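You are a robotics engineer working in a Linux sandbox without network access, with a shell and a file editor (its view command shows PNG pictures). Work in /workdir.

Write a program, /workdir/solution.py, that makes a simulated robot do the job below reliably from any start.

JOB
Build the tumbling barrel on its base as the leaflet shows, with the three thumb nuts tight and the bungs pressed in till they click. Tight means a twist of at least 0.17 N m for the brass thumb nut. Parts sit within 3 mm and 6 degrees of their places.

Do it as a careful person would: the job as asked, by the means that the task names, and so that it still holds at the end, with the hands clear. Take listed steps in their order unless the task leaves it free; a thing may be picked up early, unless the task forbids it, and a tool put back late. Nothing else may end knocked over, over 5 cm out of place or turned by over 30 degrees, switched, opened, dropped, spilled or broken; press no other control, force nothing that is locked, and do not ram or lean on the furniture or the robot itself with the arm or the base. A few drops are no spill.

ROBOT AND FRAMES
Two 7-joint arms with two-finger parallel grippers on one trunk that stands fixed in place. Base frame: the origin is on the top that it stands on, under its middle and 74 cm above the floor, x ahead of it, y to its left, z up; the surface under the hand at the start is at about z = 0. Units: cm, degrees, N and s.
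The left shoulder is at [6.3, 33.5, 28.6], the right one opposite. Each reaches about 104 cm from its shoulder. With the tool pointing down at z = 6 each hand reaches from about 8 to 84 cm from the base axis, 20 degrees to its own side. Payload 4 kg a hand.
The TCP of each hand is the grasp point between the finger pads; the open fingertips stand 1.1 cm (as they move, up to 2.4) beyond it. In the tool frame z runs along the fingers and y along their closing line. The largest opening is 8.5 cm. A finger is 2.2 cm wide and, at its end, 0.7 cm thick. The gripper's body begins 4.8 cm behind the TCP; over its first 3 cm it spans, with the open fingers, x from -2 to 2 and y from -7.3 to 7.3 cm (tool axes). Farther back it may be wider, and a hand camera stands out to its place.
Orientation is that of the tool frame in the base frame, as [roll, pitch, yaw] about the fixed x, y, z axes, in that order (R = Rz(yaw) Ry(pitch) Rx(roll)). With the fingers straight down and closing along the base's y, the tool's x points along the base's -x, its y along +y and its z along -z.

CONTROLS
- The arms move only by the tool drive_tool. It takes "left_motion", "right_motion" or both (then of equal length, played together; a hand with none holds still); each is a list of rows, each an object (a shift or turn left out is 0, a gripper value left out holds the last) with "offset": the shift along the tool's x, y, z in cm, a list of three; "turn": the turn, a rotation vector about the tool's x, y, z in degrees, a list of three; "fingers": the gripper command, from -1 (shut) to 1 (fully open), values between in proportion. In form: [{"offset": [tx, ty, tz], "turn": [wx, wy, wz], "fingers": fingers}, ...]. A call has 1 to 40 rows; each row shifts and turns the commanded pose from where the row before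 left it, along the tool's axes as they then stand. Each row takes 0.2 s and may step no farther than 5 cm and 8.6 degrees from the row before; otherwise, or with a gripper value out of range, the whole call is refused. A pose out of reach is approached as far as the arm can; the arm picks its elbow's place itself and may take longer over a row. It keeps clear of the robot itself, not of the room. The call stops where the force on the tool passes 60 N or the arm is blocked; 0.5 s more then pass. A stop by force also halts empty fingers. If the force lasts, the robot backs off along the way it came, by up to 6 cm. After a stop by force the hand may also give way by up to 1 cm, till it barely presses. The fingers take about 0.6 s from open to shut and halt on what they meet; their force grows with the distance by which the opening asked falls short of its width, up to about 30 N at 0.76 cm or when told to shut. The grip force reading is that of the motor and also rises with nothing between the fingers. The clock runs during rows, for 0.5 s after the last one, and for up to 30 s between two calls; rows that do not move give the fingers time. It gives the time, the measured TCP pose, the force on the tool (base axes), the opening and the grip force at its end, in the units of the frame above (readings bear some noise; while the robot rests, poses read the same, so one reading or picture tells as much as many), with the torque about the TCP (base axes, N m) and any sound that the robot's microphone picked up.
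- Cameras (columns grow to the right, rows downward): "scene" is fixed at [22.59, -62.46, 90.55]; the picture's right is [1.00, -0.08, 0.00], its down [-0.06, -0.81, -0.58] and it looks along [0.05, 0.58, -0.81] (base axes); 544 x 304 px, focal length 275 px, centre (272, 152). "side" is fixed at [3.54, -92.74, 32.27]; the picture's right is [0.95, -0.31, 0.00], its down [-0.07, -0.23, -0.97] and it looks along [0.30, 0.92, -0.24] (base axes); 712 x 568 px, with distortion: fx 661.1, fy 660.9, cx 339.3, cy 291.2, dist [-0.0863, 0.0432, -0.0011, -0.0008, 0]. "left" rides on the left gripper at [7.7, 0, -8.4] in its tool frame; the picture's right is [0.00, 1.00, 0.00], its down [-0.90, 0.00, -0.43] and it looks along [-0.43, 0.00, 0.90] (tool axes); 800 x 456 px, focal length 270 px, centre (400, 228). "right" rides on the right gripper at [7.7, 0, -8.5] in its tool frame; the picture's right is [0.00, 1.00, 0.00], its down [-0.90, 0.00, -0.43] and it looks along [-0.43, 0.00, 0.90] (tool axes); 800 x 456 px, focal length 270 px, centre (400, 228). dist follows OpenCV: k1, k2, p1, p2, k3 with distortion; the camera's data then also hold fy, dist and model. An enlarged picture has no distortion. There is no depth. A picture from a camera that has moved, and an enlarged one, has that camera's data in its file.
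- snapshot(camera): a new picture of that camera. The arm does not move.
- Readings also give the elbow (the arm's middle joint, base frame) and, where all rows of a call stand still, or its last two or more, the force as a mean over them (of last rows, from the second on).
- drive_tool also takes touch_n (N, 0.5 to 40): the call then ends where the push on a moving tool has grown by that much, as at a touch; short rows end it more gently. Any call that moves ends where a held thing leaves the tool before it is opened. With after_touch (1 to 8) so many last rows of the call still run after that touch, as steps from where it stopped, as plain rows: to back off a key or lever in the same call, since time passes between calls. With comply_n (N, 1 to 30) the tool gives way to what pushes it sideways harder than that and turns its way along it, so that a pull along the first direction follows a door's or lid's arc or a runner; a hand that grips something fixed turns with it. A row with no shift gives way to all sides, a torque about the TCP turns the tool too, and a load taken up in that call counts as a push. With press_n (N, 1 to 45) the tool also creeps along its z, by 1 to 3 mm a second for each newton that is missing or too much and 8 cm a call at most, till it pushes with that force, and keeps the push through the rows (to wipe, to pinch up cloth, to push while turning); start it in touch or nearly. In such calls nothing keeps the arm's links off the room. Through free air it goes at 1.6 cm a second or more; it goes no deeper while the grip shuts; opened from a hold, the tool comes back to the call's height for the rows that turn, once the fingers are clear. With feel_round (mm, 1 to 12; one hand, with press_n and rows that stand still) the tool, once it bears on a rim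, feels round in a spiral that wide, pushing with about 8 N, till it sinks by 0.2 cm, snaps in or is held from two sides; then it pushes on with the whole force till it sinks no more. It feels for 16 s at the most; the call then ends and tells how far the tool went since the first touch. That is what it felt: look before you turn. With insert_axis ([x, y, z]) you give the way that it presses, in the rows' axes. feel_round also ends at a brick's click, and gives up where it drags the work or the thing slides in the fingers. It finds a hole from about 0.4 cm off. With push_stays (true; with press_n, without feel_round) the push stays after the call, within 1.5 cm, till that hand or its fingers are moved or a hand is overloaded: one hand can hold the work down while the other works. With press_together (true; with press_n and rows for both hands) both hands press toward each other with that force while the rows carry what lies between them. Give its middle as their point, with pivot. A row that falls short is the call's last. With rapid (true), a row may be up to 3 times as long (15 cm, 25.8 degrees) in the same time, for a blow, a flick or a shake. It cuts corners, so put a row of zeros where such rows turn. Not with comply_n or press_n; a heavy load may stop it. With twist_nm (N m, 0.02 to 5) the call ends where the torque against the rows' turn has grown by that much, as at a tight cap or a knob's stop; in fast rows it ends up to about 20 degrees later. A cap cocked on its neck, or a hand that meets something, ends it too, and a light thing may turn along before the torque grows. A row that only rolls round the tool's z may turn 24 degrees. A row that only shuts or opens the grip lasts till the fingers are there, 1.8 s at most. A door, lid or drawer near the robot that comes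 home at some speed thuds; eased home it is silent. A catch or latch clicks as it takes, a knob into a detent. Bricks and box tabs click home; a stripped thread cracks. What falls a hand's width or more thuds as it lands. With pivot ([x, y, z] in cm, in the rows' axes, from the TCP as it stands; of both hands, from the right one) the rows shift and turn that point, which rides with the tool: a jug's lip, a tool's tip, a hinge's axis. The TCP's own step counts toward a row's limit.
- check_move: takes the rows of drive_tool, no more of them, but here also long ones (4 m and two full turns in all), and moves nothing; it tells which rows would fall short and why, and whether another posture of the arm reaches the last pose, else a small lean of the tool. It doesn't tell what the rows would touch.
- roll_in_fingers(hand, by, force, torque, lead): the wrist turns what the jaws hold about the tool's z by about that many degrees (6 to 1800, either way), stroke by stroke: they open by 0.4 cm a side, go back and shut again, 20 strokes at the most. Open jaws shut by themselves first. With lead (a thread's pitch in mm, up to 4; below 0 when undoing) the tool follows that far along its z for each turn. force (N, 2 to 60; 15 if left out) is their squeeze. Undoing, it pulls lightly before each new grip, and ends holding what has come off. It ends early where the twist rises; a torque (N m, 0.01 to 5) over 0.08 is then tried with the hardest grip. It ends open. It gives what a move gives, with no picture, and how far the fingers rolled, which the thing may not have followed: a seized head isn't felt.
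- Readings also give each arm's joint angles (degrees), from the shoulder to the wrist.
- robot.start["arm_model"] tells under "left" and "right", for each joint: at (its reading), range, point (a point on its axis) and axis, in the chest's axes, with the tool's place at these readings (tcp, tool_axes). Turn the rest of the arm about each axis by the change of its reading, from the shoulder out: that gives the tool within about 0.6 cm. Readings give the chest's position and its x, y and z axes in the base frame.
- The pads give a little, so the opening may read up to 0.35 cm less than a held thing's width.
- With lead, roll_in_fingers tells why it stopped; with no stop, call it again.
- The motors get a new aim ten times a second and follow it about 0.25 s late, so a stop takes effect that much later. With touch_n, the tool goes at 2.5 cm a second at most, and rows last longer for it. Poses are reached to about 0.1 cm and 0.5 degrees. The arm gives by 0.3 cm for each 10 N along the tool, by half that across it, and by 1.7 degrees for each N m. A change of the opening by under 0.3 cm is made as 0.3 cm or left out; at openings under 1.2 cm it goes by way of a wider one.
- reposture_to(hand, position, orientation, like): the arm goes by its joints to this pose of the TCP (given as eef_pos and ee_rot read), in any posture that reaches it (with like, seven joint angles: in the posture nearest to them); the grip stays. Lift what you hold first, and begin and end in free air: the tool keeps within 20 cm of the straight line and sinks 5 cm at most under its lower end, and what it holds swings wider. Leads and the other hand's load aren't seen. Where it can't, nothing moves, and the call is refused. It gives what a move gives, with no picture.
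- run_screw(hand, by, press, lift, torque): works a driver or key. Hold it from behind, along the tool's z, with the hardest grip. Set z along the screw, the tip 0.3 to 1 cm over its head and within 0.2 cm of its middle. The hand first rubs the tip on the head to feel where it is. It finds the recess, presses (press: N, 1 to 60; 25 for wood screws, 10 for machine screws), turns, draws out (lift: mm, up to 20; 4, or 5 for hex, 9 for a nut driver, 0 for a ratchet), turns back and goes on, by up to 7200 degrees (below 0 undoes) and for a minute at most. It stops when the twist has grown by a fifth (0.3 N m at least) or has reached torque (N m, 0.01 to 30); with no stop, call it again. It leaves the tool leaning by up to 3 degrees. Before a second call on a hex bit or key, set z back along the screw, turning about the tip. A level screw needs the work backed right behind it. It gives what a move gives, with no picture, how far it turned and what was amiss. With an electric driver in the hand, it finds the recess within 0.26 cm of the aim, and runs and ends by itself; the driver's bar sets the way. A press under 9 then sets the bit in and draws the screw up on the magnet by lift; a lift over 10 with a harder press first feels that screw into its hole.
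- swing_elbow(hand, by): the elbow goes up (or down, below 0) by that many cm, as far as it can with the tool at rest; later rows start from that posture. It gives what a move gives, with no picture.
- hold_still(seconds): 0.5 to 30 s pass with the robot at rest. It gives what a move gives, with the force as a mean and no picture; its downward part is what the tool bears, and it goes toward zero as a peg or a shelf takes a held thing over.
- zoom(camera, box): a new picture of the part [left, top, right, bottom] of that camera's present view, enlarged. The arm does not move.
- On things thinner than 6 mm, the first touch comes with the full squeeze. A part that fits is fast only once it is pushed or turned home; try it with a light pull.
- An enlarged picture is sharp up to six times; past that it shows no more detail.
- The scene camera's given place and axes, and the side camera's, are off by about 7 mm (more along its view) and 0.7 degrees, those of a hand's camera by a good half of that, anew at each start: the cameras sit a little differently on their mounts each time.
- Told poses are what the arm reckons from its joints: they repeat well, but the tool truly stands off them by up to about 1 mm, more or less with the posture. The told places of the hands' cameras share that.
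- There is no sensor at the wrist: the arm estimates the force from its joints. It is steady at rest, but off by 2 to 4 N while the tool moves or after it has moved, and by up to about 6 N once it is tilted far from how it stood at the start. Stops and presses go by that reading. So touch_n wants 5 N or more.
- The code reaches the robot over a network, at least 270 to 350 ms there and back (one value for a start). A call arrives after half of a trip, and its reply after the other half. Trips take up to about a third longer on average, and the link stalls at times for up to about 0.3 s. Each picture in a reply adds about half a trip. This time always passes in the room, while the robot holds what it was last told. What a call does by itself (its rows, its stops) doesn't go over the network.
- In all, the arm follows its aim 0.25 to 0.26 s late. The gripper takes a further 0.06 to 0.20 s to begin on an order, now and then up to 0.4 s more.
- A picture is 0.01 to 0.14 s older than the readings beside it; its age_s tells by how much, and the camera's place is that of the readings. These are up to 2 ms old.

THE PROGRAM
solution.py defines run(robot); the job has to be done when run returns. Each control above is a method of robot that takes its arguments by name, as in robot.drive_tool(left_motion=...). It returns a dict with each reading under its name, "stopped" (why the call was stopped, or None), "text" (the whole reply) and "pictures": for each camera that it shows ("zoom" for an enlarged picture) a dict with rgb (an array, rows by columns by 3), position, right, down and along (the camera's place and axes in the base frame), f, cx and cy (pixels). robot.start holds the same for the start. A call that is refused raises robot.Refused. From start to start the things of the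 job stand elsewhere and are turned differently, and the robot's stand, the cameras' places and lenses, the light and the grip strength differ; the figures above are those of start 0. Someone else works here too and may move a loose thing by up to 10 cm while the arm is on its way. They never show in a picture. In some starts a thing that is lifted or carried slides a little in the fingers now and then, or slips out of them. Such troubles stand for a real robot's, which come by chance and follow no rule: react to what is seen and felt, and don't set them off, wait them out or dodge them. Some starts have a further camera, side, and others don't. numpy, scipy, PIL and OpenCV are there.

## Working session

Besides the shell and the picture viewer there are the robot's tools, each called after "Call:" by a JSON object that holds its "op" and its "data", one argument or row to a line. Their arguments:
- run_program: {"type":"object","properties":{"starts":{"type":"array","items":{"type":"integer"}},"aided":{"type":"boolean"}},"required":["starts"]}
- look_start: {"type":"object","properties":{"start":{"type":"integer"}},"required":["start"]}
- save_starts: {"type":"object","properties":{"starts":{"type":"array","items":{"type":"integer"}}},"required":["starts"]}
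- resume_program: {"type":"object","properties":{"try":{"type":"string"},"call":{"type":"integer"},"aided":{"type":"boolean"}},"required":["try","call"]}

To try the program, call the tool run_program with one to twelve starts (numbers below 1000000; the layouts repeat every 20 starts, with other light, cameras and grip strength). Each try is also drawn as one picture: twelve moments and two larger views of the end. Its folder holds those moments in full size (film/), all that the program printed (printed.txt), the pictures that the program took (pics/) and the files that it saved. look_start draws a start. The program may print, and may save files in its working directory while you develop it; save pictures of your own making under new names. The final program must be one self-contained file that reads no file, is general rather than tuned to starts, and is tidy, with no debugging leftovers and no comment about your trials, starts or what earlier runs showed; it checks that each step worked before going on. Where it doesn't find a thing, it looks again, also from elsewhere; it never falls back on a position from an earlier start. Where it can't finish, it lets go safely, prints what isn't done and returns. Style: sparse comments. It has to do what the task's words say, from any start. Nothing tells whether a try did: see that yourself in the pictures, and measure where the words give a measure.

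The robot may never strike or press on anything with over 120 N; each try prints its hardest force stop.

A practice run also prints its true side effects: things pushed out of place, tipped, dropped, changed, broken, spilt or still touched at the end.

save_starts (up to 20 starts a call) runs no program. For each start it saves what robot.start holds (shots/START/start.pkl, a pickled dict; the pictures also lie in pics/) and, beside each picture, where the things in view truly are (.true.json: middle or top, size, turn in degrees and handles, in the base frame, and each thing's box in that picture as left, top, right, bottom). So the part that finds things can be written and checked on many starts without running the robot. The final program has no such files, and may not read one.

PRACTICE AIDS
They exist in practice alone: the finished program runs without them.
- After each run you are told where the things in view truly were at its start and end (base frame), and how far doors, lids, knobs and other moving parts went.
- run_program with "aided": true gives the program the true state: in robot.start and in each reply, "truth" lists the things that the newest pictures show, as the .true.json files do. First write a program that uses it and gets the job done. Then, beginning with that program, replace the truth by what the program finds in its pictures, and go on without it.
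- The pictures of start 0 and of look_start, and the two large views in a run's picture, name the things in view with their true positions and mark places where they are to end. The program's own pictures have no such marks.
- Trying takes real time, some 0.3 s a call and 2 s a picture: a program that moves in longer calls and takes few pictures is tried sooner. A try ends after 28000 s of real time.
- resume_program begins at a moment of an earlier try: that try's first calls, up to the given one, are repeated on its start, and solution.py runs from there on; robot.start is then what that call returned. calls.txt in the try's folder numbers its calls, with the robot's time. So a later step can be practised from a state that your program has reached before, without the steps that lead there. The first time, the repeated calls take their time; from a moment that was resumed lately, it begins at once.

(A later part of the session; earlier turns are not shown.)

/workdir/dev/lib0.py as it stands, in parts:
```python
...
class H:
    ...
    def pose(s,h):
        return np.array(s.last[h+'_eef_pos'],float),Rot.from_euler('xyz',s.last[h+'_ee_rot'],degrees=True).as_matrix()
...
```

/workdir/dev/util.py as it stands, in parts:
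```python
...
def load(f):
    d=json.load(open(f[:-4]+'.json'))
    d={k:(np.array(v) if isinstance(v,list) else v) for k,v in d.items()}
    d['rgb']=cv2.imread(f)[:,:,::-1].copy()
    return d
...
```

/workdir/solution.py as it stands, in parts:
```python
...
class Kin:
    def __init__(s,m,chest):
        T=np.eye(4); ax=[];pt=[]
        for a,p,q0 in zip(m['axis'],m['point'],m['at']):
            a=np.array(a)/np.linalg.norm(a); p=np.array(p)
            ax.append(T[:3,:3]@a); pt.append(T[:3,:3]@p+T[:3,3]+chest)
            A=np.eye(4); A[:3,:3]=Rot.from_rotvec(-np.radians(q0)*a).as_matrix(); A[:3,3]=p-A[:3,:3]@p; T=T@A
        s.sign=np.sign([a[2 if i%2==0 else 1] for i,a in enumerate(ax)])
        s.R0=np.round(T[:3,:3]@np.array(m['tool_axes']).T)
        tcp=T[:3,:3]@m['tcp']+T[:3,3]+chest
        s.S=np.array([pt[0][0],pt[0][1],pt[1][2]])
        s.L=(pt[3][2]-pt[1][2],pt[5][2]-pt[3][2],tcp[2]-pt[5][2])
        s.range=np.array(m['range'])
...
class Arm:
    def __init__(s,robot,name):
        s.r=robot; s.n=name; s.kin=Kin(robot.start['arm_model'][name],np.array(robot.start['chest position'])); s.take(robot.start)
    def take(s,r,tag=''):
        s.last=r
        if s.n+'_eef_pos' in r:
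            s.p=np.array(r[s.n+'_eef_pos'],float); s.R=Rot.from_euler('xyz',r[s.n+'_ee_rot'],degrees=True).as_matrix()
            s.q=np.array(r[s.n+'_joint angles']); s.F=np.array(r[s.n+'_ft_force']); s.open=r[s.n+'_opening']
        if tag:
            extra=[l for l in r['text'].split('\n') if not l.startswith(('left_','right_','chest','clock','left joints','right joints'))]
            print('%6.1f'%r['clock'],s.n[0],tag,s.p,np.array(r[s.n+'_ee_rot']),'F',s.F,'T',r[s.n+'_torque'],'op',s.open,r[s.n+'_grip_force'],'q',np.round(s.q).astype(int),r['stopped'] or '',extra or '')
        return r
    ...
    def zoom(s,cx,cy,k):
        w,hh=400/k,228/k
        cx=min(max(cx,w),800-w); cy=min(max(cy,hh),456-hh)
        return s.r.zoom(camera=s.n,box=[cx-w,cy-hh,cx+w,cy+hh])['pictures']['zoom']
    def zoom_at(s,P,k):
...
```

```bash
cd /workdir && python3 - <<'EOF'
import pickle,numpy as np,glob
from scipy.spatial.transform import Rotation as Rot
np.set_printoptions(suppress=True,precision=3,linewidth=220)
for f in ['runs/010_start14/recs.pkl','runs/011_start14/recs.pkl','runs/013_start14/recs.pkl']:
    for tag,p,P,R,o in pickle.load(open(f,'rb')):
        A=np.array([p['right'],p['down'],p['along']]).T
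        print(tag,R.T@(np.array(p['position'])-P),np.degrees(Rot.from_matrix(R.T@A).as_euler('xyz')),p['f'],p['cx'],p['cy'],p['age_s'])
EOF
```

```text
held22 [ 7.704 -0.002 -8.521] [-25.496  -0.081  89.97 ] 270.5 400.0 228.0 0.019
held17 [ 7.756  0.044 -8.513] [-25.466   0.005  90.507] 270.5 400.0 228.0 0.033
held16 [ 7.681  0.001 -8.533] [-25.468  -0.063  89.981] 1081.8 413.2 838.8 0.035
down [ 7.696  0.007 -8.477] [-25.528   0.041  90.034] 270.5 400.0 228.0 0.029
seated [ 7.716 -0.005 -8.441] [-25.522  -0.024  89.972] 351.6 399.7 249.8 0.027
nut22 [ 7.65  -0.033 -8.523] [-25.503   0.04   89.888] 1352.3 396.0 483.0 0.02
nut10 [ 7.69   0.065 -8.453] [-25.515  -0.044  89.961] 1352.3 396.0 268.5 0.026
nut5 [ 7.715  0.013 -8.487] [-25.525   0.042  90.078] 1081.8 399.6 116.0 0.05
nutgrip [ 7.676 -0.015 -8.48 ] [-25.496   0.003  90.001] 1081.8 406.4 -0.8 0.03
nutheld [ 7.734 -0.059 -8.449] [-25.571   0.039  90.019] 1081.8 406.4 11.2 0.035
nutabove [ 7.708  0.028 -8.487] [-25.536  -0.038  90.024] 811.4 400.9 109.5 0.038
nuton [ 7.696  0.047 -8.497] [-25.522  -0.065  90.006] 811.3 398.4 66.0 0.048
rolled [ 7.671 -0.031 -8.504] [-25.511  -0.036  89.96 ] 811.3 399.3 56.1 0.032
rolled [ 7.667 -0.037 -8.493] [-25.506   0.016  89.975] 811.3 399.9 45.6 0.031
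bung22 [ 7.73  -0.059 -8.497] [-25.521   0.17   90.166] 1352.3 400.0 494.0 0.026
bung10 [ 7.679 -0.014 -8.444] [-25.515   0.003  90.018] 1352.3 403.0 258.5 0.018
bung6 [ 7.685  0.027 -8.467] [-25.489  -0.063  89.981] 1081.8 398.4 146.4 0.04
bunggrip [ 7.685  0.024 -8.487] [-25.496  -0.038  90.02 ] 1081.8 401.6 28.4 0.024
bungheld [ 7.705  0.022 -8.464] [-25.412   0.001  90.022] 1081.8 400.4 23.2 0.036
bungabove [ 7.697  0.017 -8.463] [-25.433   0.031  90.   ] 811.3 397.8 140.4 0.048
bungon [ 7.732  0.037 -8.467] [-25.559  -0.002  89.984] 811.4 399.4 105.3 0.042
bungpressed [ 7.723  0.014 -8.507] [-25.524  -0.063  90.022] 811.4 399.4 68.7 0.049
bungdone [ 7.673  0.001 -8.47 ] [-25.55    0.056  89.951] 811.3 397.5 197.4 0.049
```

```bash
mkdir -p /workdir/dev/src && cd /workdir/dev/src && cat > a_math.py <<'EOF'
"""Builds the tumbling barrel on its base. Units: cm, degrees, N."""
import cv2
import numpy as np
from scipy.ndimage import gaussian_filter1d, map_coordinates
from scipy.spatial.transform import Rotation

UP = np.array([0.0, 0.0, 1.0])


class Trouble(Exception):
    pass


# ---------------------------------------------------------------- poses (4 x 4)

def shift(x=0.0, y=0.0, z=0.0):
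    T = np.eye(4)
    T[:3, 3] = x, y, z
    return T


def turn(vector):
    T = np.eye(4)
    T[:3, :3] = cv2.Rodrigues(np.radians(np.asarray(vector, float)))[0]
    return T


def rx(angle):
    return turn([angle, 0, 0])


def ry(angle):
    return turn([0, angle, 0])


def rz(angle):
    return turn([0, 0, angle])


def inverse(T):
    return np.linalg.inv(T)


def apply(T, points):
    return np.asarray(points) @ T[:3, :3].T + T[:3, 3]


def rotation(T):
    return np.degrees(Rotation.from_matrix(T[:3, :3]).as_rotvec())


def placed(point, T):
    T = T.copy()
    T[:3, 3] = point
    return T


def raised(T, z):
    return placed([T[0, 3], T[1, 3], z], T)


def wrap(angle):
    return (angle + 180) % 360 - 180


def unit(angle):
    return np.array([np.cos(np.radians(angle)), np.sin(np.radians(angle)), 0.0])


def heading(vector):
    return np.degrees(np.arctan2(vector[1], vector[0]))


def norm(vector):
    return np.linalg.norm(vector, axis=-1)


def apart(A, B):
    return norm(A[:2, 3] - B[:2, 3])


def lean(T):
    return np.degrees(np.arccos(np.clip(T[2, 2], -1, 1)))


def down(yaw, pitch=0.0):
    """Fingers down, the camera's side toward yaw; pitch swings the fingers to that side."""
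    return rz(yaw) @ rx(180) @ ry(pitch)
EOF
cat > b_arm.py <<'EOF'


# ---------------------------------------------------------------- arms

MOUNT = shift(7.70, 0, -8.485) @ rz(90) @ rx(-25.5)
FOCAL, CENTRE = 270.5, np.array([400.0, 228.0])
TIP = 2.43
SAFE = 20.0


class Arm:
    def __init__(self, robot, name):
        self.robot, self.name = robot, name
        self.error = np.eye(4)
        self.read_model(robot.start['arm_model'][name], np.array(robot.start['chest position']))
        self.aim = None
        self.read(robot.start)
        self.home = shift(*(self.shoulder + 32 * unit(np.sign(self.shoulder[1]) * 50) + 7 * UP)) @ down(np.sign(self.shoulder[1]) * 50)

    def read_model(self, model, chest):
        """Straightens the told arm to get its shoulder, link lengths and joint senses."""
        T, axes, points = np.eye(4), [], []
        for axis, point, angle in zip(np.array(model['axis']), np.array(model['point']), model['at']):
            axes.append(T[:3, :3] @ axis)
            points.append(apply(T, point) + chest)
            T = T @ shift(*point) @ turn(-angle * axis / norm(axis)) @ shift(*-point)
        self.sense = np.sign([axis[1 if i % 2 else 2] for i, axis in enumerate(axes)])
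        self.flange = np.eye(4)
        self.flange[:3, :3] = np.round(T[:3, :3] @ np.array(model['tool_axes']).T)
        self.shoulder = np.array([points[0][0], points[0][1], points[1][2]])
        self.links = np.diff([points[1][2], points[3][2], points[5][2], (apply(T, model['tcp']) + chest)[2]])
        self.limit = np.array(model['range'])[:, 1]

    def joints(self, T):
        """Joint angles for a tool pose with the elbow up, or None."""
        upper, fore, hand = self.links
        wrist = T[:3, 3] - hand * T[:3, 2] - self.shoulder
        span = norm(wrist)
        bend = (span ** 2 - upper ** 2 - fore ** 2) / (2 * upper * fore)
        if abs(bend) >= 1:
            return None
        q1, q4 = heading(wrist), np.degrees(np.arccos(bend))
        q2 = np.degrees(np.arccos(wrist[2] / span) - np.arccos((span ** 2 + upper ** 2 - fore ** 2) / (2 * span * upper)))
        rest = (rz(q1) @ ry(q2 + q4)).T @ T @ self.flange.T
        q5, q6 = heading(rest[:, 2]), lean(rest)
        if abs(q5) > 90:
            q5, q6 = wrap(q5 + 180), -q6
        q7 = heading(((rz(q5) @ ry(q6)).T @ rest)[:, 0])
        return np.array([q1, q2, 0, q4, q5, q6, q7]) * self.sense

    def strain(self, T):
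        """How awkward a tool pose is; infinite out of reach."""
        q = self.joints(T)
        if q is None or q[3] < 18 or np.any(abs(q) > self.limit - [30, 5, 0, 2.5, 5, 4, 25]):
            return np.inf
        return (max(0, abs(q[6]) - 80) / 40) ** 2 + max(0, q[3] - 137) / 4 + max(0, 35 - q[3]) / 10 + (q[4] / 70) ** 2

    def read(self, reply):
        self.T = shift(*reply[self.name + '_eef_pos'])
        self.T[:3, :3] = Rotation.from_euler('xyz', reply[self.name + '_ee_rot'], degrees=True).as_matrix()
        self.q = np.array(reply[self.name + '_joint angles'])
        self.opening = reply[self.name + '_opening']
        self.force = np.array(reply[self.name + '_ft_force'])
        if self.aim is None:
            self.aim = self.T
        return reply

    def drive(self, way, opening=None, step=4.8, **options):
        """Leads the commanded pose through the poses of way; False if it was stopped."""
        rows, last = [], self.aim
        for T in way:
            move = inverse(last) @ T
            count = int(max(1, np.ceil(norm(move[:3, 3]) / step), np.ceil(norm(rotation(move)) / 8.4)))
            spin = rotation(move) / count
            rows += [{'offset': (turn(-i * spin)[:3, :3] @ move[:3, 3] / count).tolist(), 'turn': spin.tolist()}
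                     for i in range(count)]
            last = T
        if opening is not None:
            rows[0]['fingers'] = float(np.clip(opening / 4.26 - 1, -1, 1))
        for i in range(0, len(rows), 40):
            self.reply = self.read(self.robot.drive_tool(**{self.name + '_motion': rows[i:i + 40]}, **options))
            if self.reply['stopped']:
                self.aim = self.T
                return False
        self.aim = last
        return True

    def arrived(self, T, within=0.22):
        miss = inverse(self.T) @ T
        return norm(miss[:3, 3]) < within and norm(rotation(miss)) < 4 * within

    def go(self, *way, **options):
        """A move through free air."""
        if not self.drive(way, **options):
            return False
        if not self.arrived(way[-1]):
            self.aim = self.T
            return self.drive(way[-1:]) and self.arrived(way[-1], 0.5)
        return True

    def grip(self, opening):
        self.drive([self.aim], opening=opening)

    def polar(self, T):
        """Azimuth and radius round the shoulder, height, wrist turn and lean of a tool pose."""
        radial = T[:3, 3] - self.shoulder
        local = rz(-heading(radial)) @ placed([0, 0, 0], T)
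        axis = np.cross(-UP, local[:3, 2])
        tilt = axis / max(norm(axis), 1e-9) * (180 - lean(local))
        return np.r_[heading(radial), norm(radial[:2]), T[2, 3], heading((turn(-tilt) @ local)[:, 0]), tilt]

    def travel(self, T, height=SAFE, **options):
        """Up, round the shoulder without winding the wrist past its end, and down to T."""
        top = max(height, self.aim[2, 3])
        first, last = self.polar(raised(self.aim, top)), self.polar(raised(T, max(height, T[2, 3])))
        wound = -self.q[6] * self.sense[6]
        first[3] = wound + wrap(first[3] - wound)
        change = last - first
        count = int(max(1, norm([np.radians(change[0]) * max(first[1], last[1]), *change[1:3]]) / 4.5 + 1,
                        norm([abs(change[0] + change[3]), *change[4:]]) / 7.8 + 1))
        way = [raised(self.aim, top)] if top > self.aim[2, 3] + 0.1 else []
        for azimuth, radius, z, wrist, *tilt in np.linspace(first, last, count + 1)[1:]:
            way.append(raised(shift(*(self.shoulder + radius * unit(azimuth))), z) @ rz(azimuth) @ turn(tilt) @ down(wrist))
        return self.go(*way, T, **options)

    def twisted(self):
        q = self.joints(self.T)
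        return q is not None and max(abs(wrap(self.q - q))[[0, 2, 6]]) > 40

    def reposture(self, T):
        self.read(self.robot.reposture_to(
            hand=self.name, position=T[:3, 3].tolist(), like=self.joints(T).tolist(),
            orientation=Rotation.from_matrix(T[:3, :3]).as_euler('xyz', degrees=True).tolist()))
        self.aim = T if self.arrived(T) else self.T

    def picture(self, point=None, size=None):
        """The whole view, or one enlarged to show size cm round a point."""
        if point is None:
            return View(self, self.robot.snapshot(camera=self.name)['pictures'][self.name])
        seen = apply(inverse(self.T @ MOUNT @ self.error), point)
        half = CENTRE * np.clip(FOCAL * size / seen[2] / CENTRE[1], 1 / 6, 1)
        middle = np.clip(CENTRE + FOCAL * seen[:2] / seen[2], half, 2 * CENTRE - half)
        box = np.clip(np.r_[middle - half, middle + half], 0, np.r_[2 * CENTRE, 2 * CENTRE])
        return View(self, self.robot.zoom(camera=self.name, box=box.tolist())['pictures']['zoom'])
EOF
cat > c_view.py <<'EOF'


# ---------------------------------------------------------------- pictures

class View:
    def __init__(self, arm, picture):
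        self.arm, self.opening = arm, arm.opening
        self.rgb = np.asarray(picture['rgb'], np.float32)
        self.f, self.centre = picture['f'], np.array([picture['cx'], picture['cy']]) - 0.5
        self.told = shift(*picture['position'])
        self.told[:3, :3] = Rotation.from_matrix(np.array([picture['right'], picture['down'], picture['along']]).T).as_matrix()
        self.tool = self.told @ inverse(MOUNT)

    @property
    def camera(self):
        return self.told @ self.arm.error

    def project(self, points, camera=None):
        seen = apply(inverse(self.camera if camera is None else camera), points)
        return self.centre + self.f * seen[..., :2] / np.maximum(seen[..., 2:], 1e-3)
EOF
cat > ../dbg.py <<'EOF'


import pickle as _pk, time as _time
np.set_printoptions(suppress=True, precision=2, linewidth=200)
_REC = []
_TRUTH = [None]
def _wrap(robot):
    for name in ('drive_tool', 'reposture_to', 'roll_in_fingers', 'snapshot', 'zoom', 'hold_still'):
        def make(f, name):
            def g(**kw):
                r = f(**kw)
                _CALLS[0] += 1
                if 'truth' in r: _TRUTH[0] = r['truth']
                if 'clock' in r and name not in ('snapshot', 'zoom'):
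                    h = kw.get('hand') or ('left' if 'left_motion' in kw else 'right')
                    extra = [l[:150] for l in r['text'].split('\n') if not l.startswith(('left_', 'right_', 'chest', 'clock', 'left joints', 'right joints', 'truth'))]
                    opts = {k: v for k, v in kw.items() if k not in ('left_motion', 'right_motion', 'hand', 'position', 'orientation', 'like')}
                    print('  #%d %.0f %s %s' % (_CALLS[0], r['clock'], h[0], name[:5]), len(kw.get(h + '_motion', [])), opts or '', np.array(r[h + '_eef_pos']), np.array(r[h + '_ee_rot']), 'F', np.array(r[h + '_ft_force']), 'op', r[h + '_opening'], 'q', np.round(r[h + '_joint angles']).astype(int), extra or '')
                return r
            return g
        setattr(robot, name, make(getattr(robot, name), name))
_CALLS = [0]
_TAG = ['']
_vi = View.__init__
def _vinit(self, arm, picture):
    _vi(self, arm, picture)
    d = {k: v for k, v in picture.items() if k != 'rgb'}
    d.update(png=cv2.imencode('.png', np.asarray(picture['rgb'])[:, :, ::-1])[1], hand=arm.name, opening=arm.opening, tag=_TAG[0], truth=_TRUTH[0], call=_CALLS[0], error=arm.error, T=arm.T)
    self.call = _CALLS[0]
    with open('views.pkl', 'ab') as f: _pk.dump(d, f)
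View.__init__ = _vinit
EOF
cat > ../x1.py <<'EOF'

LAY={0:(0,0),1:(5,-30),2:(0,-65),3:(0,-10),4:(0,-25),5:(5,0),6:(5,-10),7:(5,-20),8:(0,-10),9:(0,-25),10:(5,-5),11:(5,0),12:(5,-10),13:(5,10),14:(5,-20),15:(5,-10),16:(-5,-10),17:(5,-10),18:(0,-25),19:(5,-10)}
def run(robot):
    _wrap(robot)
    L,R=Arm(robot,'left'),Arm(robot,'right')
    tr=robot.start['truth']
    print(type(tr), str(tr)[:300])
    things=tr['things'] if isinstance(tr,dict) and 'things' in tr else tr
    st=[t for t in things if t['name']=='wooden stave']
    B=np.array(min(t['centre'] for t in st))*[1,1,0]+[10,-18,0]
    print('B',B)
    L.travel(L.home,32)
    if L.twisted(): L.reposture(L.home)
    for az in (35,0,-40):
        T=shift(*(R.shoulder+40*unit(az)+13*UP))@down(az/2,8)
        R.travel(T,32,opening=0.0)
        if R.twisted(): R.reposture(T)
        _TAG[0]='survey'; R.picture()
    for a in (R,L):
        az=heading(B-a.shoulder); n=0
        for e,z,p in ((90,22,0),(0,15,-5),(-90,22,0),(-45,17,10)):
            for back in range(0,30,5):
                T=shift(*(B+z*UP-back*unit(az)))@down(az+e,p)
                if a.strain(T)<3: break
            else: continue
            a.travel(T,20,opening=8.5)
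            _TAG[0]='base'; a.picture(B+1.5*UP,9)
        for y in (22,30):
            P=B+[0,y,0]; az=heading(P-a.shoulder)
            T=shift(*(P+26*UP))@down(az+(60 if y==22 else -60),0)
            if a.strain(T)<3:
                a.travel(T,20); _TAG[0]='rack'; a.picture(B+[0,26,10],14)
        a.travel(a.home,25)
EOF
cd /workdir && cat dev/src/a_math.py dev/src/b_arm.py dev/src/c_view.py dev/dbg.py dev/x1.py > solution.py && python3 - <<'EOF'
import pickle,sys,numpy as np
sys.path.insert(0,'/workdir')
import solution as S
class Rb: pass
for n in (0,7):
    r=Rb(); r.start=pickle.load(open(f'/workdir/shots/{n}/start.pkl','rb'))
    for h in ('left','right'):
        a=S.Arm(r,h); print(a.shoulder,a.links,a.limit,a.sense,a.joints(a.T),a.q,a.polar(a.T),a.joints(a.home),a.strain(a.home))
        p=r.start['pictures'][h]; v=S.View.__new__(S.View); S._vi(v,a,p); print(S.inverse(v.tool)@a.T)
EOF
```

```text
[ 5.99 32.99 28.59] [42.07 31.44 30.95] [175. 126. 175. 145. 175. 117. 175.] [-1.  1.  1.  1.  1.  1.  1.] [ -10.56   13.26    0.     99.3    -0.     67.44 -169.44] [  32.4   18.1   57.   100.7  -16.1   69.9 -151.1] [ 10.56  38.69  26.53 169.44  -0.     0.     0.  ] [-50.     1.13   0.    96.39  -0.    82.48   0.  ] 1.0223057923111238e-32
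[[ 1.   -0.    0.   -0.02]
 [ 0.    1.   -0.   -0.03]
 [-0.    0.    1.    0.01]
 [ 0.    0.    0.    1.  ]]
[  5.99 -33.01  28.59] [42.08 31.45 30.95] [175. 126. 175. 145. 175. 117. 175.] [ 1.  1. -1.  1. -1.  1. -1.] [ 46.11  20.22  -0.    78.57   0.    81.07 133.79] [ 45.7  20.2  -0.3  78.5   0.1  81.1 133.9] [ 46.11  45.69  32.32 133.79  -0.    -0.14   0.  ] [-50.     1.12  -0.    96.4    0.    82.47   0.  ] 1.0223192749956839e-32
[[ 1.   -0.    0.   -0.01]
 [ 0.    1.   -0.   -0.02]
 [-0.    0.    1.    0.02]
 [ 0.    0.    0.    1.  ]]
[ 6.   33.01 28.57] [42.08 31.44 30.95] [175. 126. 175. 145. 175. 117. 175.] [-1.  1.  1.  1.  1.  1.  1.] [ 28.77  20.59   0.    92.23  -0.    67.18 151.33] [ 10.1  22.9 -26.4  91.5  10.8  68.  141.3] [ -28.77   43.77   24.82 -151.33   -0.     -0.      0.  ] [-50.     1.14   0.    96.4   -0.    82.47   0.  ] 1.0223592181933998e-32
[[ 1.   -0.   -0.   -0.03]
 [ 0.    1.    0.   -0.  ]
 [ 0.   -0.    1.    0.05]
 [ 0.    0.    0.    1.  ]]
[  6.   -32.99  28.57] [42.07 31.44 30.95] [175. 126. 175. 145. 175. 117. 175.] [ 1.  1. -1.  1. -1.  1. -1.] [ 14.25  20.61  -0.    84.45  -0.1   74.91 165.68] [-22.4  33.  -62.1  83.   29.   81.4 139.8] [ 14.31  45.18  28.83 165.59   0.1   -0.02   0.  ] [-50.     1.13  -0.    96.39   0.    82.48   0.  ] 1.0222845297557896e-32
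[[ 1.   -0.   -0.   -0.01]
 [ 0.    1.    0.   -0.  ]
 [ 0.   -0.    1.    0.  ]
 [ 0.    0.    0.    1.  ]]
```

Call:
{"op": "run_program", "data": {
  "starts": [20,21,22,23,24,25,26,27,28,29,30,31],
  "aided": true
}}

```text
start 20: the program ran to its end; ended at 81 s after 33 calls; force stops 0; side effects: none; picture: runs/014_start20/film.png
truly, at the start (base frame, cm): wooden stave middle [21.5, 18.0, 5.6], turned -90.0 degrees; wooden stave middle [25.5, 18.0, 5.6], turned -90.0 degrees; wooden stave middle [29.5, 18.0, 5.6], turned -90.0 degrees; wooden stave middle [33.5, 18.0, 5.6], turned -90.0 degrees; wooden stave middle [37.5, 18.0, 5.6], turned -90.0 degrees; wooden stave middle [41.5, 18.0, 5.6], turned -90.0 degrees; blue vane middle [21.5, 27.5, 5.5], turned -90.0 degrees; blue vane middle [26.0, 27.5, 5.5], turned -90.0 degrees; blue vane middle [30.5, 27.5, 5.5], turned -90.0 degrees; six-sided axle middle [39.0, 27.5, 7.6], turned -90.0 degrees; spacer tube middle [24.5, 34.4, 5.6], turned -90.0 degrees; spacer tube middle [31.5, 34.4, 5.6], turned -90.0 degrees; spacer tube middle [38.5, 34.4, 5.6], turned -90.0 degrees; green end plate middle [23.4, -25.3, 1.9], turned -86.0 degrees; brass thumb nut middle [54.3, -25.1, 0.8], turned 86.0 degrees; orange bung middle [43.5, -43.7, 1.2], turned 137.0 degrees
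truly, at the end (base frame, cm): wooden stave middle [21.5, 18.0, 5.6], turned -90.0 degrees; wooden stave middle [25.5, 18.0, 5.6], turned -90.0 degrees; wooden stave middle [29.5, 18.0, 5.6], turned -90.0 degrees; wooden stave middle [33.5, 18.0, 5.6], turned -90.0 degrees; wooden stave middle [37.5, 18.0, 5.6], turned -90.0 degrees; wooden stave middle [41.5, 18.0, 5.6], turned -90.0 degrees; blue vane middle [21.5, 27.5, 5.5], turned -90.0 degrees; blue vane middle [26.0, 27.5, 5.5], turned -90.0 degrees; blue vane middle [30.5, 27.5, 5.5], turned -90.0 degrees; six-sided axle middle [39.0, 27.5, 7.6], turned -90.0 degrees; spacer tube middle [24.5, 34.4, 5.6], turned -90.0 degrees; spacer tube middle [31.5, 34.4, 5.6], turned -90.0 degrees; spacer tube middle [38.5, 34.4, 5.6], turned -90.0 degrees; green end plate middle [23.4, -25.3, 1.9], turned -86.0 degrees; brass thumb nut middle [54.3, -25.1, 0.8], turned 86.0 degrees; orange bung middle [43.5, -43.7, 1.2], turned 137.0 degrees
6 -17] ['head pan, tilt: [-8.2, 68.0]']
  #5 16 r drive 7  [ 45.96 -33.02  41.57] [-179.9   -8.2    0. ] F [ 0.1  2.1 -0.7] op 0.0 q [33  6 38 82 -4 85  5] ['head pan, tilt: [-8.2, 68.0]']
  #7 19 r drive 8  [ 36.63 -58.68  41.62] [-180.    -8.   -19.9] F [2.  3.4 0.1] op 0.0 q [  5   8  57  82 -11  87  31] ['head pan, tilt: [-8.2, 68.0]']
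  #8 22 r repos 0  [ 36.64 -58.76  41.58] [179.9  -8.1 -19.9] F [ 0.2  2.3 -1.4] op 0.0 q [-40   6   3  80  -3  86  23] ['head pan, tilt: [-8.2, 68.0]']
  #10 28 r drive 22  [31.52  0.04 21.95] [179.8   0.1 142.3] F [ 0.3 -1.1 -0.4] op 8.47 q [ 20  26 -46  98  21  64  70] ['head pan, tilt: [-8.2, 68.0]']
  #12 32 r drive 14  [31.42  0.   14.98] [-179.8    5.    52.4] F [ 0.1  1.3 -1.3] op 8.47 q [ 38  30 -21 100  12  57 -11] ['head pan, tilt: [-8.2, 68.0]']
  #14 36 r drive 15  [31.47  0.04 21.99] [-179.9    0.1  -37.8] F [ 0.1  0.3 -2.1] op 8.47 q [ 51  20  -2  99   0  61 -90] ['head pan, tilt: [-8.2, 68.0]']
  #16 39 r drive 7  [31.48 -0.01 16.97] [180.  -10.    7.3] F [0.  0.2 1.2] op 8.47 q [ 52  20  -8 111  16  44 -62] ['head pan, tilt: [-8.2, 68.0]']
  #18 44 r drive 18  [31.45 22.04 26.05] [179.8   0.1 125.2] F [ 1.9 -1.6 -1.7] op 8.47 q [ 52  48 -35  49  26  89  47] ['head pan, tilt: [-8.2, 68.0]']
  #20 51 r drive 29  [ 26.52 -57.56  35.56] [179.9  -0.2 -49.9] F [ 1.2  0.9 -1.7] op 8.47 q [-39   1  12  97   0  82   1] ['head pan, tilt: [-8.2, 68.0]']
  #21 55 l drive 18  [31.5  -0.05 21.97] [-179.9    0.    37.9] F [-0.3 -0.7 -2.3] op 8.53 q [ 57  20   7  99  -3  61 -87] ['head pan, tilt: [-8.2, 68.0]']
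  #23 60 l drive 14  [31.51 -0.03 14.93] [180.    4.9 -52.3] F [-1.2 -0.5 -1.2] op 8.53 q [ 43  29 -13 100   7  56  -7] ['head pan, tilt: [-8.2, 68.0]']
  #25 64 l drive 15  [31.53 -0.   22.  ] [-180.     0.  -142.1] F [ 0.5 -0.9 -1.5] op 8.53 q [ 27  24 -35  98  15  63  75] ['head pan, tilt: [-8.2, 68.0]']
  #27 66 l drive 7  [31.55 -0.03 16.99] [180.   -9.9 -97. ] F [ 0.1 -0.9 -2.7] op 8.53 q [ 26  23 -26 110   4  42  44] ['head pan, tilt: [-8.2, 68.0]']
  #29 72 l drive 20  [31.53 21.92 26.02] [-179.9   -0.1   36.8] F [-0.2 -0.6 -2.5] op 8.53 q [ 20   0  -4 116   0  64 -60] ['head pan, tilt: [-8.2, 68.0]']
  #31 76 l drive 15  [31.54 30.02 25.99] [-180.    -0.3  -66.7] F [ 0.4 -0.9 -0.9] op 8.53 q [ 14  -4   7 120   0  64  60] ['head pan, tilt: [-8.2, 68.0]']
  #33 81 l drive 16  [26.5  57.53 35.58] [179.8   0.1  50.3] F [ 0.  -0.4 -1.4] op 8.53 q [-17   0  34  97   0  82   1] ['head pan, tilt: [-8.2, 68.0]']

start 21: the program ran to its end; ended at 89 s after 35 calls; force stops 0; side effects: none; picture: runs/014_start21/film.png
truly, at the start (base frame, cm): wooden stave middle [26.5, -12.0, 5.6], turned -90.0 degrees; wooden stave middle [30.5, -12.0, 5.6], turned -90.0 degrees; wooden stave middle [34.5, -12.0, 5.6], turned -90.0 degrees; wooden stave middle [38.5, -12.0, 5.6], turned -90.0 degrees; wooden stave middle [42.5, -12.0, 5.6], turned -90.0 degrees; wooden stave middle [46.5, -12.0, 5.6], turned -90.0 degrees; blue vane middle [26.5, -2.5, 5.5], turned -90.0 degrees; blue vane middle [31.0, -2.5, 5.5], turned -90.0 degrees; blue vane middle [35.5, -2.5, 5.5], turned -90.0 degrees; six-sided axle middle [44.0, -2.5, 7.6], turned -90.0 degrees; spacer tube middle [29.5, 4.4, 5.6], turned -90.0 degrees; spacer tube middle [36.5, 4.4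, 5.6], turned -90.0 degrees; spacer tube middle [43.5, 4.4, 5.6], turned -90.0 degrees; green end plate middle [22.4, -56.4, 1.9], turned -65.0 degrees; brass thumb nut middle [39.7, -68.5, 0.8], turned 93.0 degrees; orange bung middle [61.4, -57.0, 1.2], turned 146.0 degrees
truly, at the end (base frame, cm): wooden stave middle [26.5, -12.0, 5.6], turned -90.0 degrees; wooden stave middle [30.5, -12.0, 5.6], turned -90.0 degrees; wooden stave middle [34.5, -12.0, 5.6], turned -90.0 degrees; wooden stave middle [38.5, -12.0, 5.6], turned -90.0 degrees; wooden stave middle [42.5, -12.0, 5.6], turned -90.0 degrees; wooden stave middle [46.5, -12.0, 5.6], turned -90.0 degrees; blue vane middle [26.5, -2.5, 5.5], turned -90.0 degrees; blue vane middle [31.0, -2.5, 5.5], turned -90.0 degrees; blue vane middle [35.5, -2.5, 5.5], turned -90.0 degrees; six-sided axle middle [44.0, -2.5, 7.6], turned -90.0 degrees; spacer tube middle [29.5, 4.4, 5.6], turned -90.0 degrees; spacer tube middle [36.5, 4.4, 5.6], turned -90.0 degrees; spacer tube middle [43.5, 4.4, 5.6], turned -90.0 degrees; green end plate middle [22.4, -56.4, 1.9], turned -65.0 degrees; brass thumb nut middle [39.7, -68.5, 0.8], turned 93.0 degrees; orange bung middle [61.4, -57.0, 1.2], turned 146.0 degrees
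[0.6, 10.6]}, {'name': 'wooden stave', 'centr
B [ 36.5 -30.    0. ]
  #1 7 l drive 31  [26.49 57.46 35.55] [-179.9    0.2   50.1] F [-0.1 -0.9  1.7] op 8.51 q [ 7  0 58 98  0 83  1] 
  #2 10 l repos 0  [26.55 57.54 35.56] [-179.7   -0.3   50.1] F [-0.4 -1.7  1.4] op 8.51 q [ 7 -1 58 98  1 82  0] 
  #3 17 r drive 28  [ 38.82 -10.1   41.6 ] [-179.9   -8.1   17.6] F [1.3 0.1 0.9] op 0.0 q [ 46   6  11  81   1  86 -18] 
  #5 20 r drive 7  [ 46.02 -33.07  41.57] [-179.9   -8.     0.1] F [-0.5 -0.7  1. ] op 0.0 q [22  6 26 82 -3 85  4] 
  #7 22 r drive 8  [ 36.7  -58.77  41.59] [-179.9   -7.9  -20.1] F [-0.8 -0.8  0.1] op 0.0 q [-2  7 48 81 -9 87 29] 
  #8 26 r repos 0  [ 36.68 -58.78  41.53] [180.   -7.8 -20.1] F [ 0.  -1.8  1.2] op 0.0 q [-40   6   3  80  -3  86  23] 
  #10 30 r drive 16  [ 36.47 -30.    22.03] [-179.9   -0.1   95.5] F [0.1 0.6 0.5] op 8.51 q [-16   7 -24 117   3  56  86] 
  #12 34 r drive 14  [ 36.5  -29.95  14.98] [-180.     5.2    5.5] F [-0.3 -0.3 -0.4] op 8.51 q [ -5  18 -13 120   5  48  -6] 
  #14 38 r drive 15  [ 36.45 -30.    22.02] [-179.9    0.   -84.4] F [-0.4 -0.7  0.1] op 8.51 q [  3   6  -2 118   0  56 -90] 
  #16 41 r drive 7  [ 36.38 -29.95  17.  ] [179.9 -10.2 -39.3] F [-0.1 -0.4  0.3] op 8.51 q [  7   8  -8 129  15  38 -65] 
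  #18 46 r drive 20  [36.49 -7.96 25.99] [180.    0.1  99.4] F [0.1 0.1 1.4] op 8.51 q [ 11  18 -38  98  12  68  48] 
  #20 51 r drive 16  [36.49  0.05 26.07] [-179.9    0.1  -12.5] F [-1.1  0.2  0. ] op 8.51 q [ 38  22 -14  88   5  70 -64] 
  #22 56 r drive 19  [ 26.59 -57.52  35.57] [-179.7    0.1  -50. ] F [-0.3  1.3  1.1] op 8.51 q [-28   1  23  97   0  83   1] 
  #23 63 l drive 31  [ 34.21 -25.51  22.02] [-179.8    0.    25.8] F [ 0.9 -1.7  0. ] op 8.51 q [ 74  54  33  40 -26  91 -79] 
  #25 67 l drive 14  [ 34.19 -25.4   15.02] [-179.9    5.2  -64.3] F [-0.1 -3.   1.9] op 8.51 q [ 69  60  19  37 -16  89   6] 
  #27 71 l drive 15  [ 34.23 -25.47  22.05] [-180.     0.1 -154.2] F [-0.8  0.3 -0.5] op 8.51 q [66 53  5 39 -4 88 92] 
  #29 74 l drive 7  [ 36.42 -29.97  17.09] [-179.9   -9.8 -109.4] F [ 0.7 -1.   0.1] op 8.51 q [ 64  56  10  41 -16  77  53] 
  #31 78 l drive 17  [36.46 -8.01 26.1 ] [-180.     0.     6.5] F [-1.8 -0.4 -0.1] op 8.51 q [ 76  33  40  77 -21  78 -43] 
  #33 83 l drive 16  [36.48 -0.02 26.06] [-179.9    0.  -107.5] F [ 0.  -1.1  0.1] op 8.51 q [58 22 16 89 -6 70 66] 
  #35 88 l drive 22  [26.6  57.58 35.75] [179.7   0.   50.2] F [ 1.  -1.6  1.3] op 8.51 q [12  0 64 98  0 83  1]

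start 22: the program ran to its end; ended at 52 s after 22 calls; force stops 0; side effects: none; picture: runs/014_start22/film.png
truly, at the start (base frame, cm): wooden stave middle [21.5, -47.0, 5.6], turned -90.0 degrees; wooden stave middle [25.5, -47.0, 5.6], turned -90.0 degrees; wooden stave middle [29.5, -47.0, 5.6], turned -90.0 degrees; wooden stave middle [33.5, -47.0, 5.6], turned -90.0 degrees; wooden stave middle [37.5, -47.0, 5.6], turned -90.0 degrees; wooden stave middle [41.5, -47.0, 5.6], turned -90.0 degrees; blue vane middle [21.5, -37.5, 5.5], turned -90.0 degrees; blue vane middle [26.0, -37.5, 5.5], turned -90.0 degrees; blue vane middle [30.5, -37.5, 5.5], turned -90.0 degrees; six-sided axle middle [39.0, -37.5, 7.6], turned -90.0 degrees; spacer tube middle [24.5, -30.6, 5.6], turned -90.0 degrees; spacer tube middle [31.5, -30.6, 5.6], turned -90.0 degrees; spacer tube middle [38.5, -30.6, 5.6], turned -90.0 degrees; green end plate middle [10.8, -92.5, 1.9], turned -129.0 degrees; brass thumb nut middle [29.5, -89.3, 0.8], turned -61.0 degrees; orange bung middle [45.8, -92.9, 1.2], turned -83.0 degrees
truly, at the end (base frame, cm): wooden stave middle [21.5, -47.0, 5.6], turned -90.0 degrees; wooden stave middle [25.5, -47.0, 5.6], turned -90.0 degrees; wooden stave middle [29.5, -47.0, 5.6], turned -90.0 degrees; wooden stave middle [33.5, -47.0, 5.6], turned -90.0 degrees; wooden stave middle [37.5, -47.0, 5.6], turned -90.0 degrees; wooden stave middle [41.5, -47.0, 5.6], turned -90.0 degrees; blue vane middle [21.5, -37.5, 5.5], turned -90.0 degrees; blue vane middle [26.0, -37.5, 5.5], turned -90.0 degrees; blue vane middle [30.5, -37.5, 5.5], turned -90.0 degrees; six-sided axle middle [39.0, -37.5, 7.6], turned -90.0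 degrees; spacer tube middle [24.5, -30.6, 5.6], turned -90.0 degrees; spacer tube middle [31.5, -30.6, 5.6], turned -90.0 degrees; spacer tube middle [38.5, -30.6, 5.6], turned -90.0 degrees; green end plate middle [10.8, -92.5, 1.9], turned -129.0 degrees; brass thumb nut middle [29.5, -89.3, 0.8], turned -61.0 degrees; orange bung middle [45.8, -92.9, 1.2], turned -83.0 degrees
<class 'list'> [{'name': 'wooden stave', 'centre': [21.5, -47.0, 5.6], 'size': [6.8, 0.8, 10.0], 'yaw': -90.0, 'tilt': 0, 'foot_top_z': [0.6, 10.6]}, {'name': 'wooden stave', 'centre': [25.5, -47.0, 5.6], 'size': [6.8, 0.8, 10.0], 'yaw': -90.0, 'tilt': 0, 'foot_top_z': [0.6, 10.6]}, {'name': 'wooden stave', 'centr
B [ 31.5 -65.    0. ]
  #1 7 l drive 33  [26.56 57.54 35.59] [-179.9   -0.1   50. ] F [ 0.2 -0.6 -1. ] op 8.53 q [-2  0 49 98  0 82  1] 
  #2 11 l repos 0  [26.55 57.47 35.61] [-179.9   -0.1   49.9] F [ 0.  -0.4 -0.6] op 8.53 q [-2  0 49 98  0 82  1] 
  #3 17 r drive 27  [ 38.71 -10.02  41.5 ] [179.8  -8.   17.5] F [ 0.8  1.1 -1.3] op 0.0 q [ 28   7 -11  80   4  86 -21] 
  #5 20 r drive 7  [ 45.96 -33.    41.59] [180.   -8.3   0. ] F [-0.1  1.4 -1.5] op 0.0 q [ 4  6  5 81 -1 85  1] 
  #7 23 r drive 8  [ 36.65 -58.67  41.57] [-179.8   -8.   -19.8] F [-1.1  2.3 -0.9] op 0.0 q [-22   6  24  81  -6  86  26] 
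  #9 26 r drive 9  [ 31.5  -65.06  21.91] [-179.7   -0.2   38.7] F [-0.8  2.9 -0.2] op 8.53 q [-38  19  18 101  -7  61  98] 
  #11 30 r drive 14  [ 31.49 -65.    14.9 ] [-179.8    4.9  -51.6] F [ 0.   0.5 -1.8] op 8.53 q [-26  31  37 103 -20  58  20] 
  #13 35 r drive 15  [ 31.58 -65.03  21.96] [ 180.     0.1 -141.5] F [ 0.   0.6 -0.5] op 8.53 q [ -7  29  66 102 -29  68 -60] 
  #15 38 r drive 7  [ 31.48 -64.94  16.93] [180.  -10.2 -96.2] F [-0.9  0.4  0.5] op 8.53 q [ -6  25  54 114 -20  44 -26] 
  #17 43 r drive 20  [ 31.54 -42.89  25.93] [179.9   0.1  38.5] F [ 0.4 -0.6 -1.4] op 8.53 q [  9  -2  29 118   1  64  58] 
  #19 48 r drive 15  [ 31.56 -34.92  25.97] [179.8   0.  -64.5] F [-0.4 -0.1 -1.4] op 8.53 q [ 10  -4  14 120   1  64 -62] 
  #21 50 r drive 8  [ 26.61 -57.49  35.54] [-179.8    0.   -50. ] F [-0.3  0.5 -1.2] op 8.53 q [-11   0  40  97   0  82   1] 
  #22 52 l drive 2  [26.58 57.51 35.6 ] [-179.9   -0.1   49.9] F [ 0.3 -0.5 -0.9] op 8.53 q [-2  0 49 98  0 82  1]

start 23: the program ran to its end; ended at 83 s after 33 calls; force stops 0; side effects: none; picture: runs/014_start23/film.png
truly, at the start (base frame, cm): wooden stave middle [21.5, 8.0, 5.6], turned -90.0 degrees; wooden stave middle [25.5, 8.0, 5.6], turned -90.0 degrees; wooden stave middle [29.5, 8.0, 5.6], turned -90.0 degrees; wooden stave middle [33.5, 8.0, 5.6], turned -90.0 degrees; wooden stave middle [37.5, 8.0, 5.6], turned -90.0 degrees; wooden stave middle [41.5, 8.0, 5.6], turned -90.0 degrees; blue vane middle [21.5, 17.5, 5.5], turned -90.0 degrees; blue vane middle [26.0, 17.5, 5.5], turned -90.0 degrees; blue vane middle [30.5, 17.5, 5.5], turned -90.0 degrees; six-sided axle middle [39.0, 17.5, 7.6], turned -90.0 degrees; spacer tube middle [24.5, 24.4, 5.6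], turned -90.0 degrees; spacer tube middle [31.5, 24.4, 5.6], turned -90.0 degrees; spacer tube middle [38.5, 24.4, 5.6], turned -90.0 degrees; green end plate middle [22.9, -33.0, 1.9], turned -98.0 degrees; brass thumb nut middle [39.6, -32.8, 0.9], turned -135.0 degrees; orange bung middle [44.7, -13.0, 1.2], turned -123.0 degrees
truly, at the end (base frame, cm): wooden stave middle [21.5, 8.0, 5.6], turned -90.0 degrees; wooden stave middle [25.5, 8.0, 5.6], turned -90.0 degrees; wooden stave middle [29.5, 8.0, 5.6], turned -90.0 degrees; wooden stave middle [33.5, 8.0, 5.6], turned -90.0 degrees; wooden stave middle [37.5, 8.0, 5.6], turned -90.0 degrees; wooden stave middle [41.5, 8.0, 5.6], turned -90.0 degrees; blue vane middle [21.5, 17.5, 5.5], turned -90.0 degrees; blue vane middle [26.0, 17.5, 5.5], turned -90.0 degrees; blue vane middle [30.5, 17.5, 5.5], turned -90.0 degrees; six-sided axle middle [39.0, 17.5, 7.6], turned -90.0 degrees; spacer tube middle [24.5, 24.4, 5.6], turned -90.0 degrees; spacer tube middle [31.5, 24.4, 5.6], turned -90.0 degrees; spacer tube middle [38.5, 24.4, 5.6], turned -90.0 degrees; green end plate middle [22.9, -33.0, 1.9], turned -98.0 degrees; brass thumb nut middle [39.6, -32.8, 0.9], turned -135.0 degrees; orange bung middle [44.7, -13.0, 1.2], turned -123.0 degrees
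': [21.5, 8.0, 5.6], 'size': [6.8, 0.8, 10.0], 'yaw': -90.0, 'tilt': 0, 'foot_top_z': [0.6, 10.6]}, {'name': 'wooden stave', 'centre': [25.5, 8.0, 5.6], 'size': [6.8, 0.8, 10.0], 'yaw': -90.0, 'tilt': 0, 'foot_top_z': [0.6, 10.6]}, {'name': 'wooden stave', 'centre': 
B [ 31.5 -10.    0. ]
  #1 7 l drive 31  [26.51 57.46 35.53] [179.7  -0.2  50.4] F [1.8 3.4 1.1] op 8.51 q [-39   1  12  97   0  82   0] 
  #2 12 r drive 22  [ 38.81 -10.09  41.55] [-179.8   -8.    17.3] F [-0.3 -1.   1.4] op 0.0 q [ 14   8 -27  80   6  86 -23] 
  #4 15 r drive 7  [ 46.03 -33.06  41.61] [180.   -7.9   0.1] F [ 0.4  0.8 -0.1] op 0.0 q [ -9   6 -10  80   1  86  -1] 
  #6 18 r drive 8  [ 36.68 -58.77  41.62] [-179.9   -7.8  -19.8] F [-0.2 -0.2  0.2] op 0.0 q [-35   6   9  80  -4  86  24] 
  #8 24 r drive 21  [ 31.48 -10.01  22.  ] [179.9   0.1 132.1] F [1.2 0.1 1. ] op 8.48 q [  9  14 -40 111  11  58  78] 
  #10 28 r drive 14  [31.48 -9.99 14.95] [179.9   5.   42.1] F [ 0.3  0.4 -0.2] op 8.48 q [ 27  22 -19 114   9  51  -9] 
  #12 32 r drive 15  [31.51 -9.93 22.04] [-179.8    0.   -47.8] F [ 0.7 -0.4 -0.9] op 8.48 q [ 38  11  -5 112   1  57 -91] 
  #14 35 r drive 7  [31.46 -9.94 17.07] [-180.    -9.8   -2.8] F [-0.1 -0.3  1.2] op 8.48 q [ 40  12 -11 123  16  40 -64] 
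  #16 40 r drive 18  [31.42 12.09 26.01] [-180.    -0.2  120.4] F [ 0.6 -0.5 -0.8] op 8.48 q [ 39  36 -39  73  22  78  44] 
  #18 44 r drive 16  [31.47 20.08 26.05] [180.    0.1   4.5] F [-0.1  0.6  0.5] op 8.48 q [ 60  42 -10  55   6  84 -63] 
  #20 51 r drive 28  [ 26.61 -57.45  35.47] [-179.7   -0.2  -50. ] F [ 0.9 -0.2  0. ] op 8.48 q [-29   0  22  97   0  82   1] 
  #21 57 l drive 23  [ 31.56 -10.02  21.92] [180.   -0.1  30.9] F [-0.5  1.7 -0.8] op 8.51 q [ 47  32 -20  82  11  68 -99] 
  #23 61 l drive 14  [ 31.56 -10.01  14.86] [-179.8    4.9  -59.4] F [1.9 0.7 0.4] op 8.51 q [ 38  44 -39  82  27  69 -22] 
  #25 65 l drive 15  [ 31.6  -10.01  21.95] [-179.8    0.  -149.4] F [ 0.2  1.  -0.8] op 8.51 q [ 26  45 -64  82  41  78  58] 
  #27 68 l drive 7  [ 31.6  -10.02  16.92] [-179.9   -9.8 -104.4] F [ 1.   1.6 -1.6] op 8.51 q [ 22  41 -56  94  34  55  19] 
  #29 74 l drive 19  [31.6  12.01 25.94] [179.9  -0.3  20.7] F [ 0.2  0.7 -0.2] op 8.51 q [ 12   8 -31 108   5  64 -66] 
  #31 78 l drive 15  [31.55 20.06 25.87] [179.9   0.  -86.9] F [ 2.7 -0.5  0.2] op 8.51 q [ -6   2 -33 115   1  64  59] 
  #33 83 l drive 19  [26.52 57.47 35.39] [179.9   0.   50.1] F [ 1.8  0.6 -1.1] op 8.51 q [-42   1   9  97   0  82   0]

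start 24: the program ran to its end; ended at 93 s after 35 calls; force stops 0; side effects: none; picture: runs/014_start24/film.png
truly, at the start (base frame, cm): wooden stave middle [21.5, -7.0, 5.6], turned -90.0 degrees; wooden stave middle [25.5, -7.0, 5.6], turned -90.0 degrees; wooden stave middle [29.5, -7.0, 5.6], turned -90.0 degrees; wooden stave middle [33.5, -7.0, 5.6], turned -90.0 degrees; wooden stave middle [37.5, -7.0, 5.6], turned -90.0 degrees; wooden stave middle [41.5, -7.0, 5.6], turned -90.0 degrees; blue vane middle [21.5, 2.5, 5.5], turned -90.0 degrees; blue vane middle [26.0, 2.5, 5.5], turned -90.0 degrees; blue vane middle [30.5, 2.5, 5.5], turned -90.0 degrees; six-sided axle middle [39.0, 2.5, 7.6], turned -90.0 degrees; spacer tube middle [24.5, 9.4, 5.6], turned -90.0 degrees; spacer tube middle [31.5, 9.4, 5.6], turned -90.0 degrees; spacer tube middle [38.5, 9.4, 5.6], turned -90.0 degrees; green end plate middle [16.9, -52.2, 1.9], turned 20.0 degrees; brass thumb nut middle [32.9, -58.7, 0.8], turned 126.0 degrees; orange bung middle [60.2, -65.8, 1.2], turned 62.0 degrees
truly, at the end (base frame, cm): wooden stave middle [21.5, -7.0, 5.6], turned -90.0 degrees; wooden stave middle [25.5, -7.0, 5.6], turned -90.0 degrees; wooden stave middle [29.5, -7.0, 5.6], turned -90.0 degrees; wooden stave middle [33.5, -7.0, 5.6], turned -90.0 degrees; wooden stave middle [37.5, -7.0, 5.6], turned -90.0 degrees; wooden stave middle [41.5, -7.0, 5.6], turned -90.0 degrees; blue vane middle [21.5, 2.5, 5.5], turned -90.0 degrees; blue vane middle [26.0, 2.5, 5.5], turned -90.0 degrees; blue vane middle [30.5, 2.5, 5.5], turned -90.0 degrees; six-sided axle middle [39.0, 2.5, 7.6], turned -90.0 degrees; spacer tube middle [24.5,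 9.4, 5.6], turned -90.0 degrees; spacer tube middle [31.5, 9.4, 5.6], turned -90.0 degrees; spacer tube middle [38.5, 9.4, 5.6], turned -90.0 degrees; green end plate middle [16.9, -52.2, 1.9], turned 20.0 degrees; brass thumb nut middle [32.9, -58.7, 0.8], turned 126.0 degrees; orange bung middle [60.2, -65.8, 1.2], turned 62.0 degrees
top_z': [0.6, 10.6]}, {'name': 'wooden stave', 'centre'
B [ 31.5 -25.    0. ]
  #1 7 l drive 33  [26.51 57.53 35.61] [179.9   0.   50.2] F [ 1.6 -1.1  0.4] op 8.51 q [-4  0 46 98  0 82  1] 
  #2 11 l repos 0  [26.54 57.52 35.6 ] [180.    0.   50.1] F [ 0.4 -1.9  0.4] op 8.51 q [-4  0 46 98  0 82  1] 
  #3 17 r drive 29  [ 38.66 -10.01  41.56] [-180.    -8.1   17.5] F [1.5 1.1 0.8] op 0.0 q [ 24   7 -15  80   5  86 -21] 
  #5 20 r drive 7  [ 45.94 -32.99  41.57] [180.   -8.    0.2] F [1.7 2.  0.1] op 0.0 q [ 1  6  2 81  0 85  1] 
  #7 24 r drive 8  [ 36.54 -58.69  41.57] [-180.    -8.2  -20. ] F [ 0.9  0.4 -0.7] op 0.0 q [-25   6  21  81  -6  86  25] 
  #9 29 r drive 18  [ 31.51 -24.96  21.98] [-180.    -0.1  107.5] F [ 1.2  0.6 -0.1] op 8.51 q [  6   1 -12 123   0  56  90] 
  #11 33 r drive 14  [ 31.45 -24.98  14.87] [-180.     5.    17.3] F [1.2 0.4 1.4] op 8.51 q [ 11  13  -7 127   2  45  -2] 
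  #13 38 r drive 15  [ 31.51 -24.95  21.93] [-179.9    0.1  -72.6] F [1.7 1.7 0.1] op 8.51 q [ 15   1  -2 123   0  56 -90] 
  #15 40 r drive 7  [ 31.46 -24.85  16.97] [179.9 -10.2 -27.4] F [0.1 1.4 1.4] op 8.51 q [ 20   3  -8 135  14  38 -66] 
  #17 46 r drive 20  [31.49 -2.93 25.96] [179.8  -0.1 109.5] F [ 1.5  1.9 -0.1] op 8.51 q [ 26  17 -30  98   9  67  51] 
  #19 51 r drive 16  [31.57  5.1  25.96] [-179.9    0.1   -3.9] F [ 2.   1.3 -0.3] op 8.51 q [ 51  23  -7  87   3  71 -62] 
  #21 56 r drive 21  [ 26.36 -57.4   35.59] [-179.8    0.   -50. ] F [ 1.9  0.3 -0.4] op 8.51 q [-20   0  31  98   0  82   1] 
  #22 58 r drive 1  [ 26.62 -57.52  35.58] [-179.9    0.1  -50. ] F [2.3 2.4 0.2] op 8.51 q [-20   0  31  97   0  82   1] 
  #23 65 l drive 31  [ 31.31 -24.92  21.99] [-179.9    0.    23.4] F [-1.7 -1.5  1.4] op 8.51 q [ 73  50  19  46 -15  86 -83] 
  #25 69 l drive 14  [ 31.41 -24.88  14.98] [-179.9    5.2  -66.5] F [-0.5 -0.9  0.4] op 8.51 q [67 57  3 44 -2 84  1] 
  #27 74 l drive 15  [ 31.43 -24.88  22.09] [-179.9    0.1 -156.4] F [-0.9 -1.   0.8] op 8.51 q [ 61  50 -15  46  12  85  85] 
  #29 77 l drive 7  [ 31.42 -24.87  17.11] [ 179.9   -9.7 -111.4] F [ 0.7 -1.6  0.2] op 8.51 q [59 46 -8 64 -1 64 48] 
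  #31 82 l drive 18  [31.5  -2.92 26.09] [179.7   0.1   5.3] F [ 0.9 -1.5  1. ] op 8.51 q [ 70  21  22  91  -8  70 -52] 
  #33 87 l drive 16  [31.46  5.1  26.04] [-179.8    0.2 -107.7] F [ 0.  -1.3  0.1] op 8.51 q [ 50  12   3 102   0  66  61] 
  #35 93 l drive 22  [26.59 57.62 35.74] [179.8  -0.1  50.2] F [ 0.4 -2.4  0.9] op 8.51 q [-2  0 49 97  0 83  1]

start 25: the program ran to its end; ended at 85 s after 32 calls; force stops 0; side effects: none; picture: runs/014_start25/film.png
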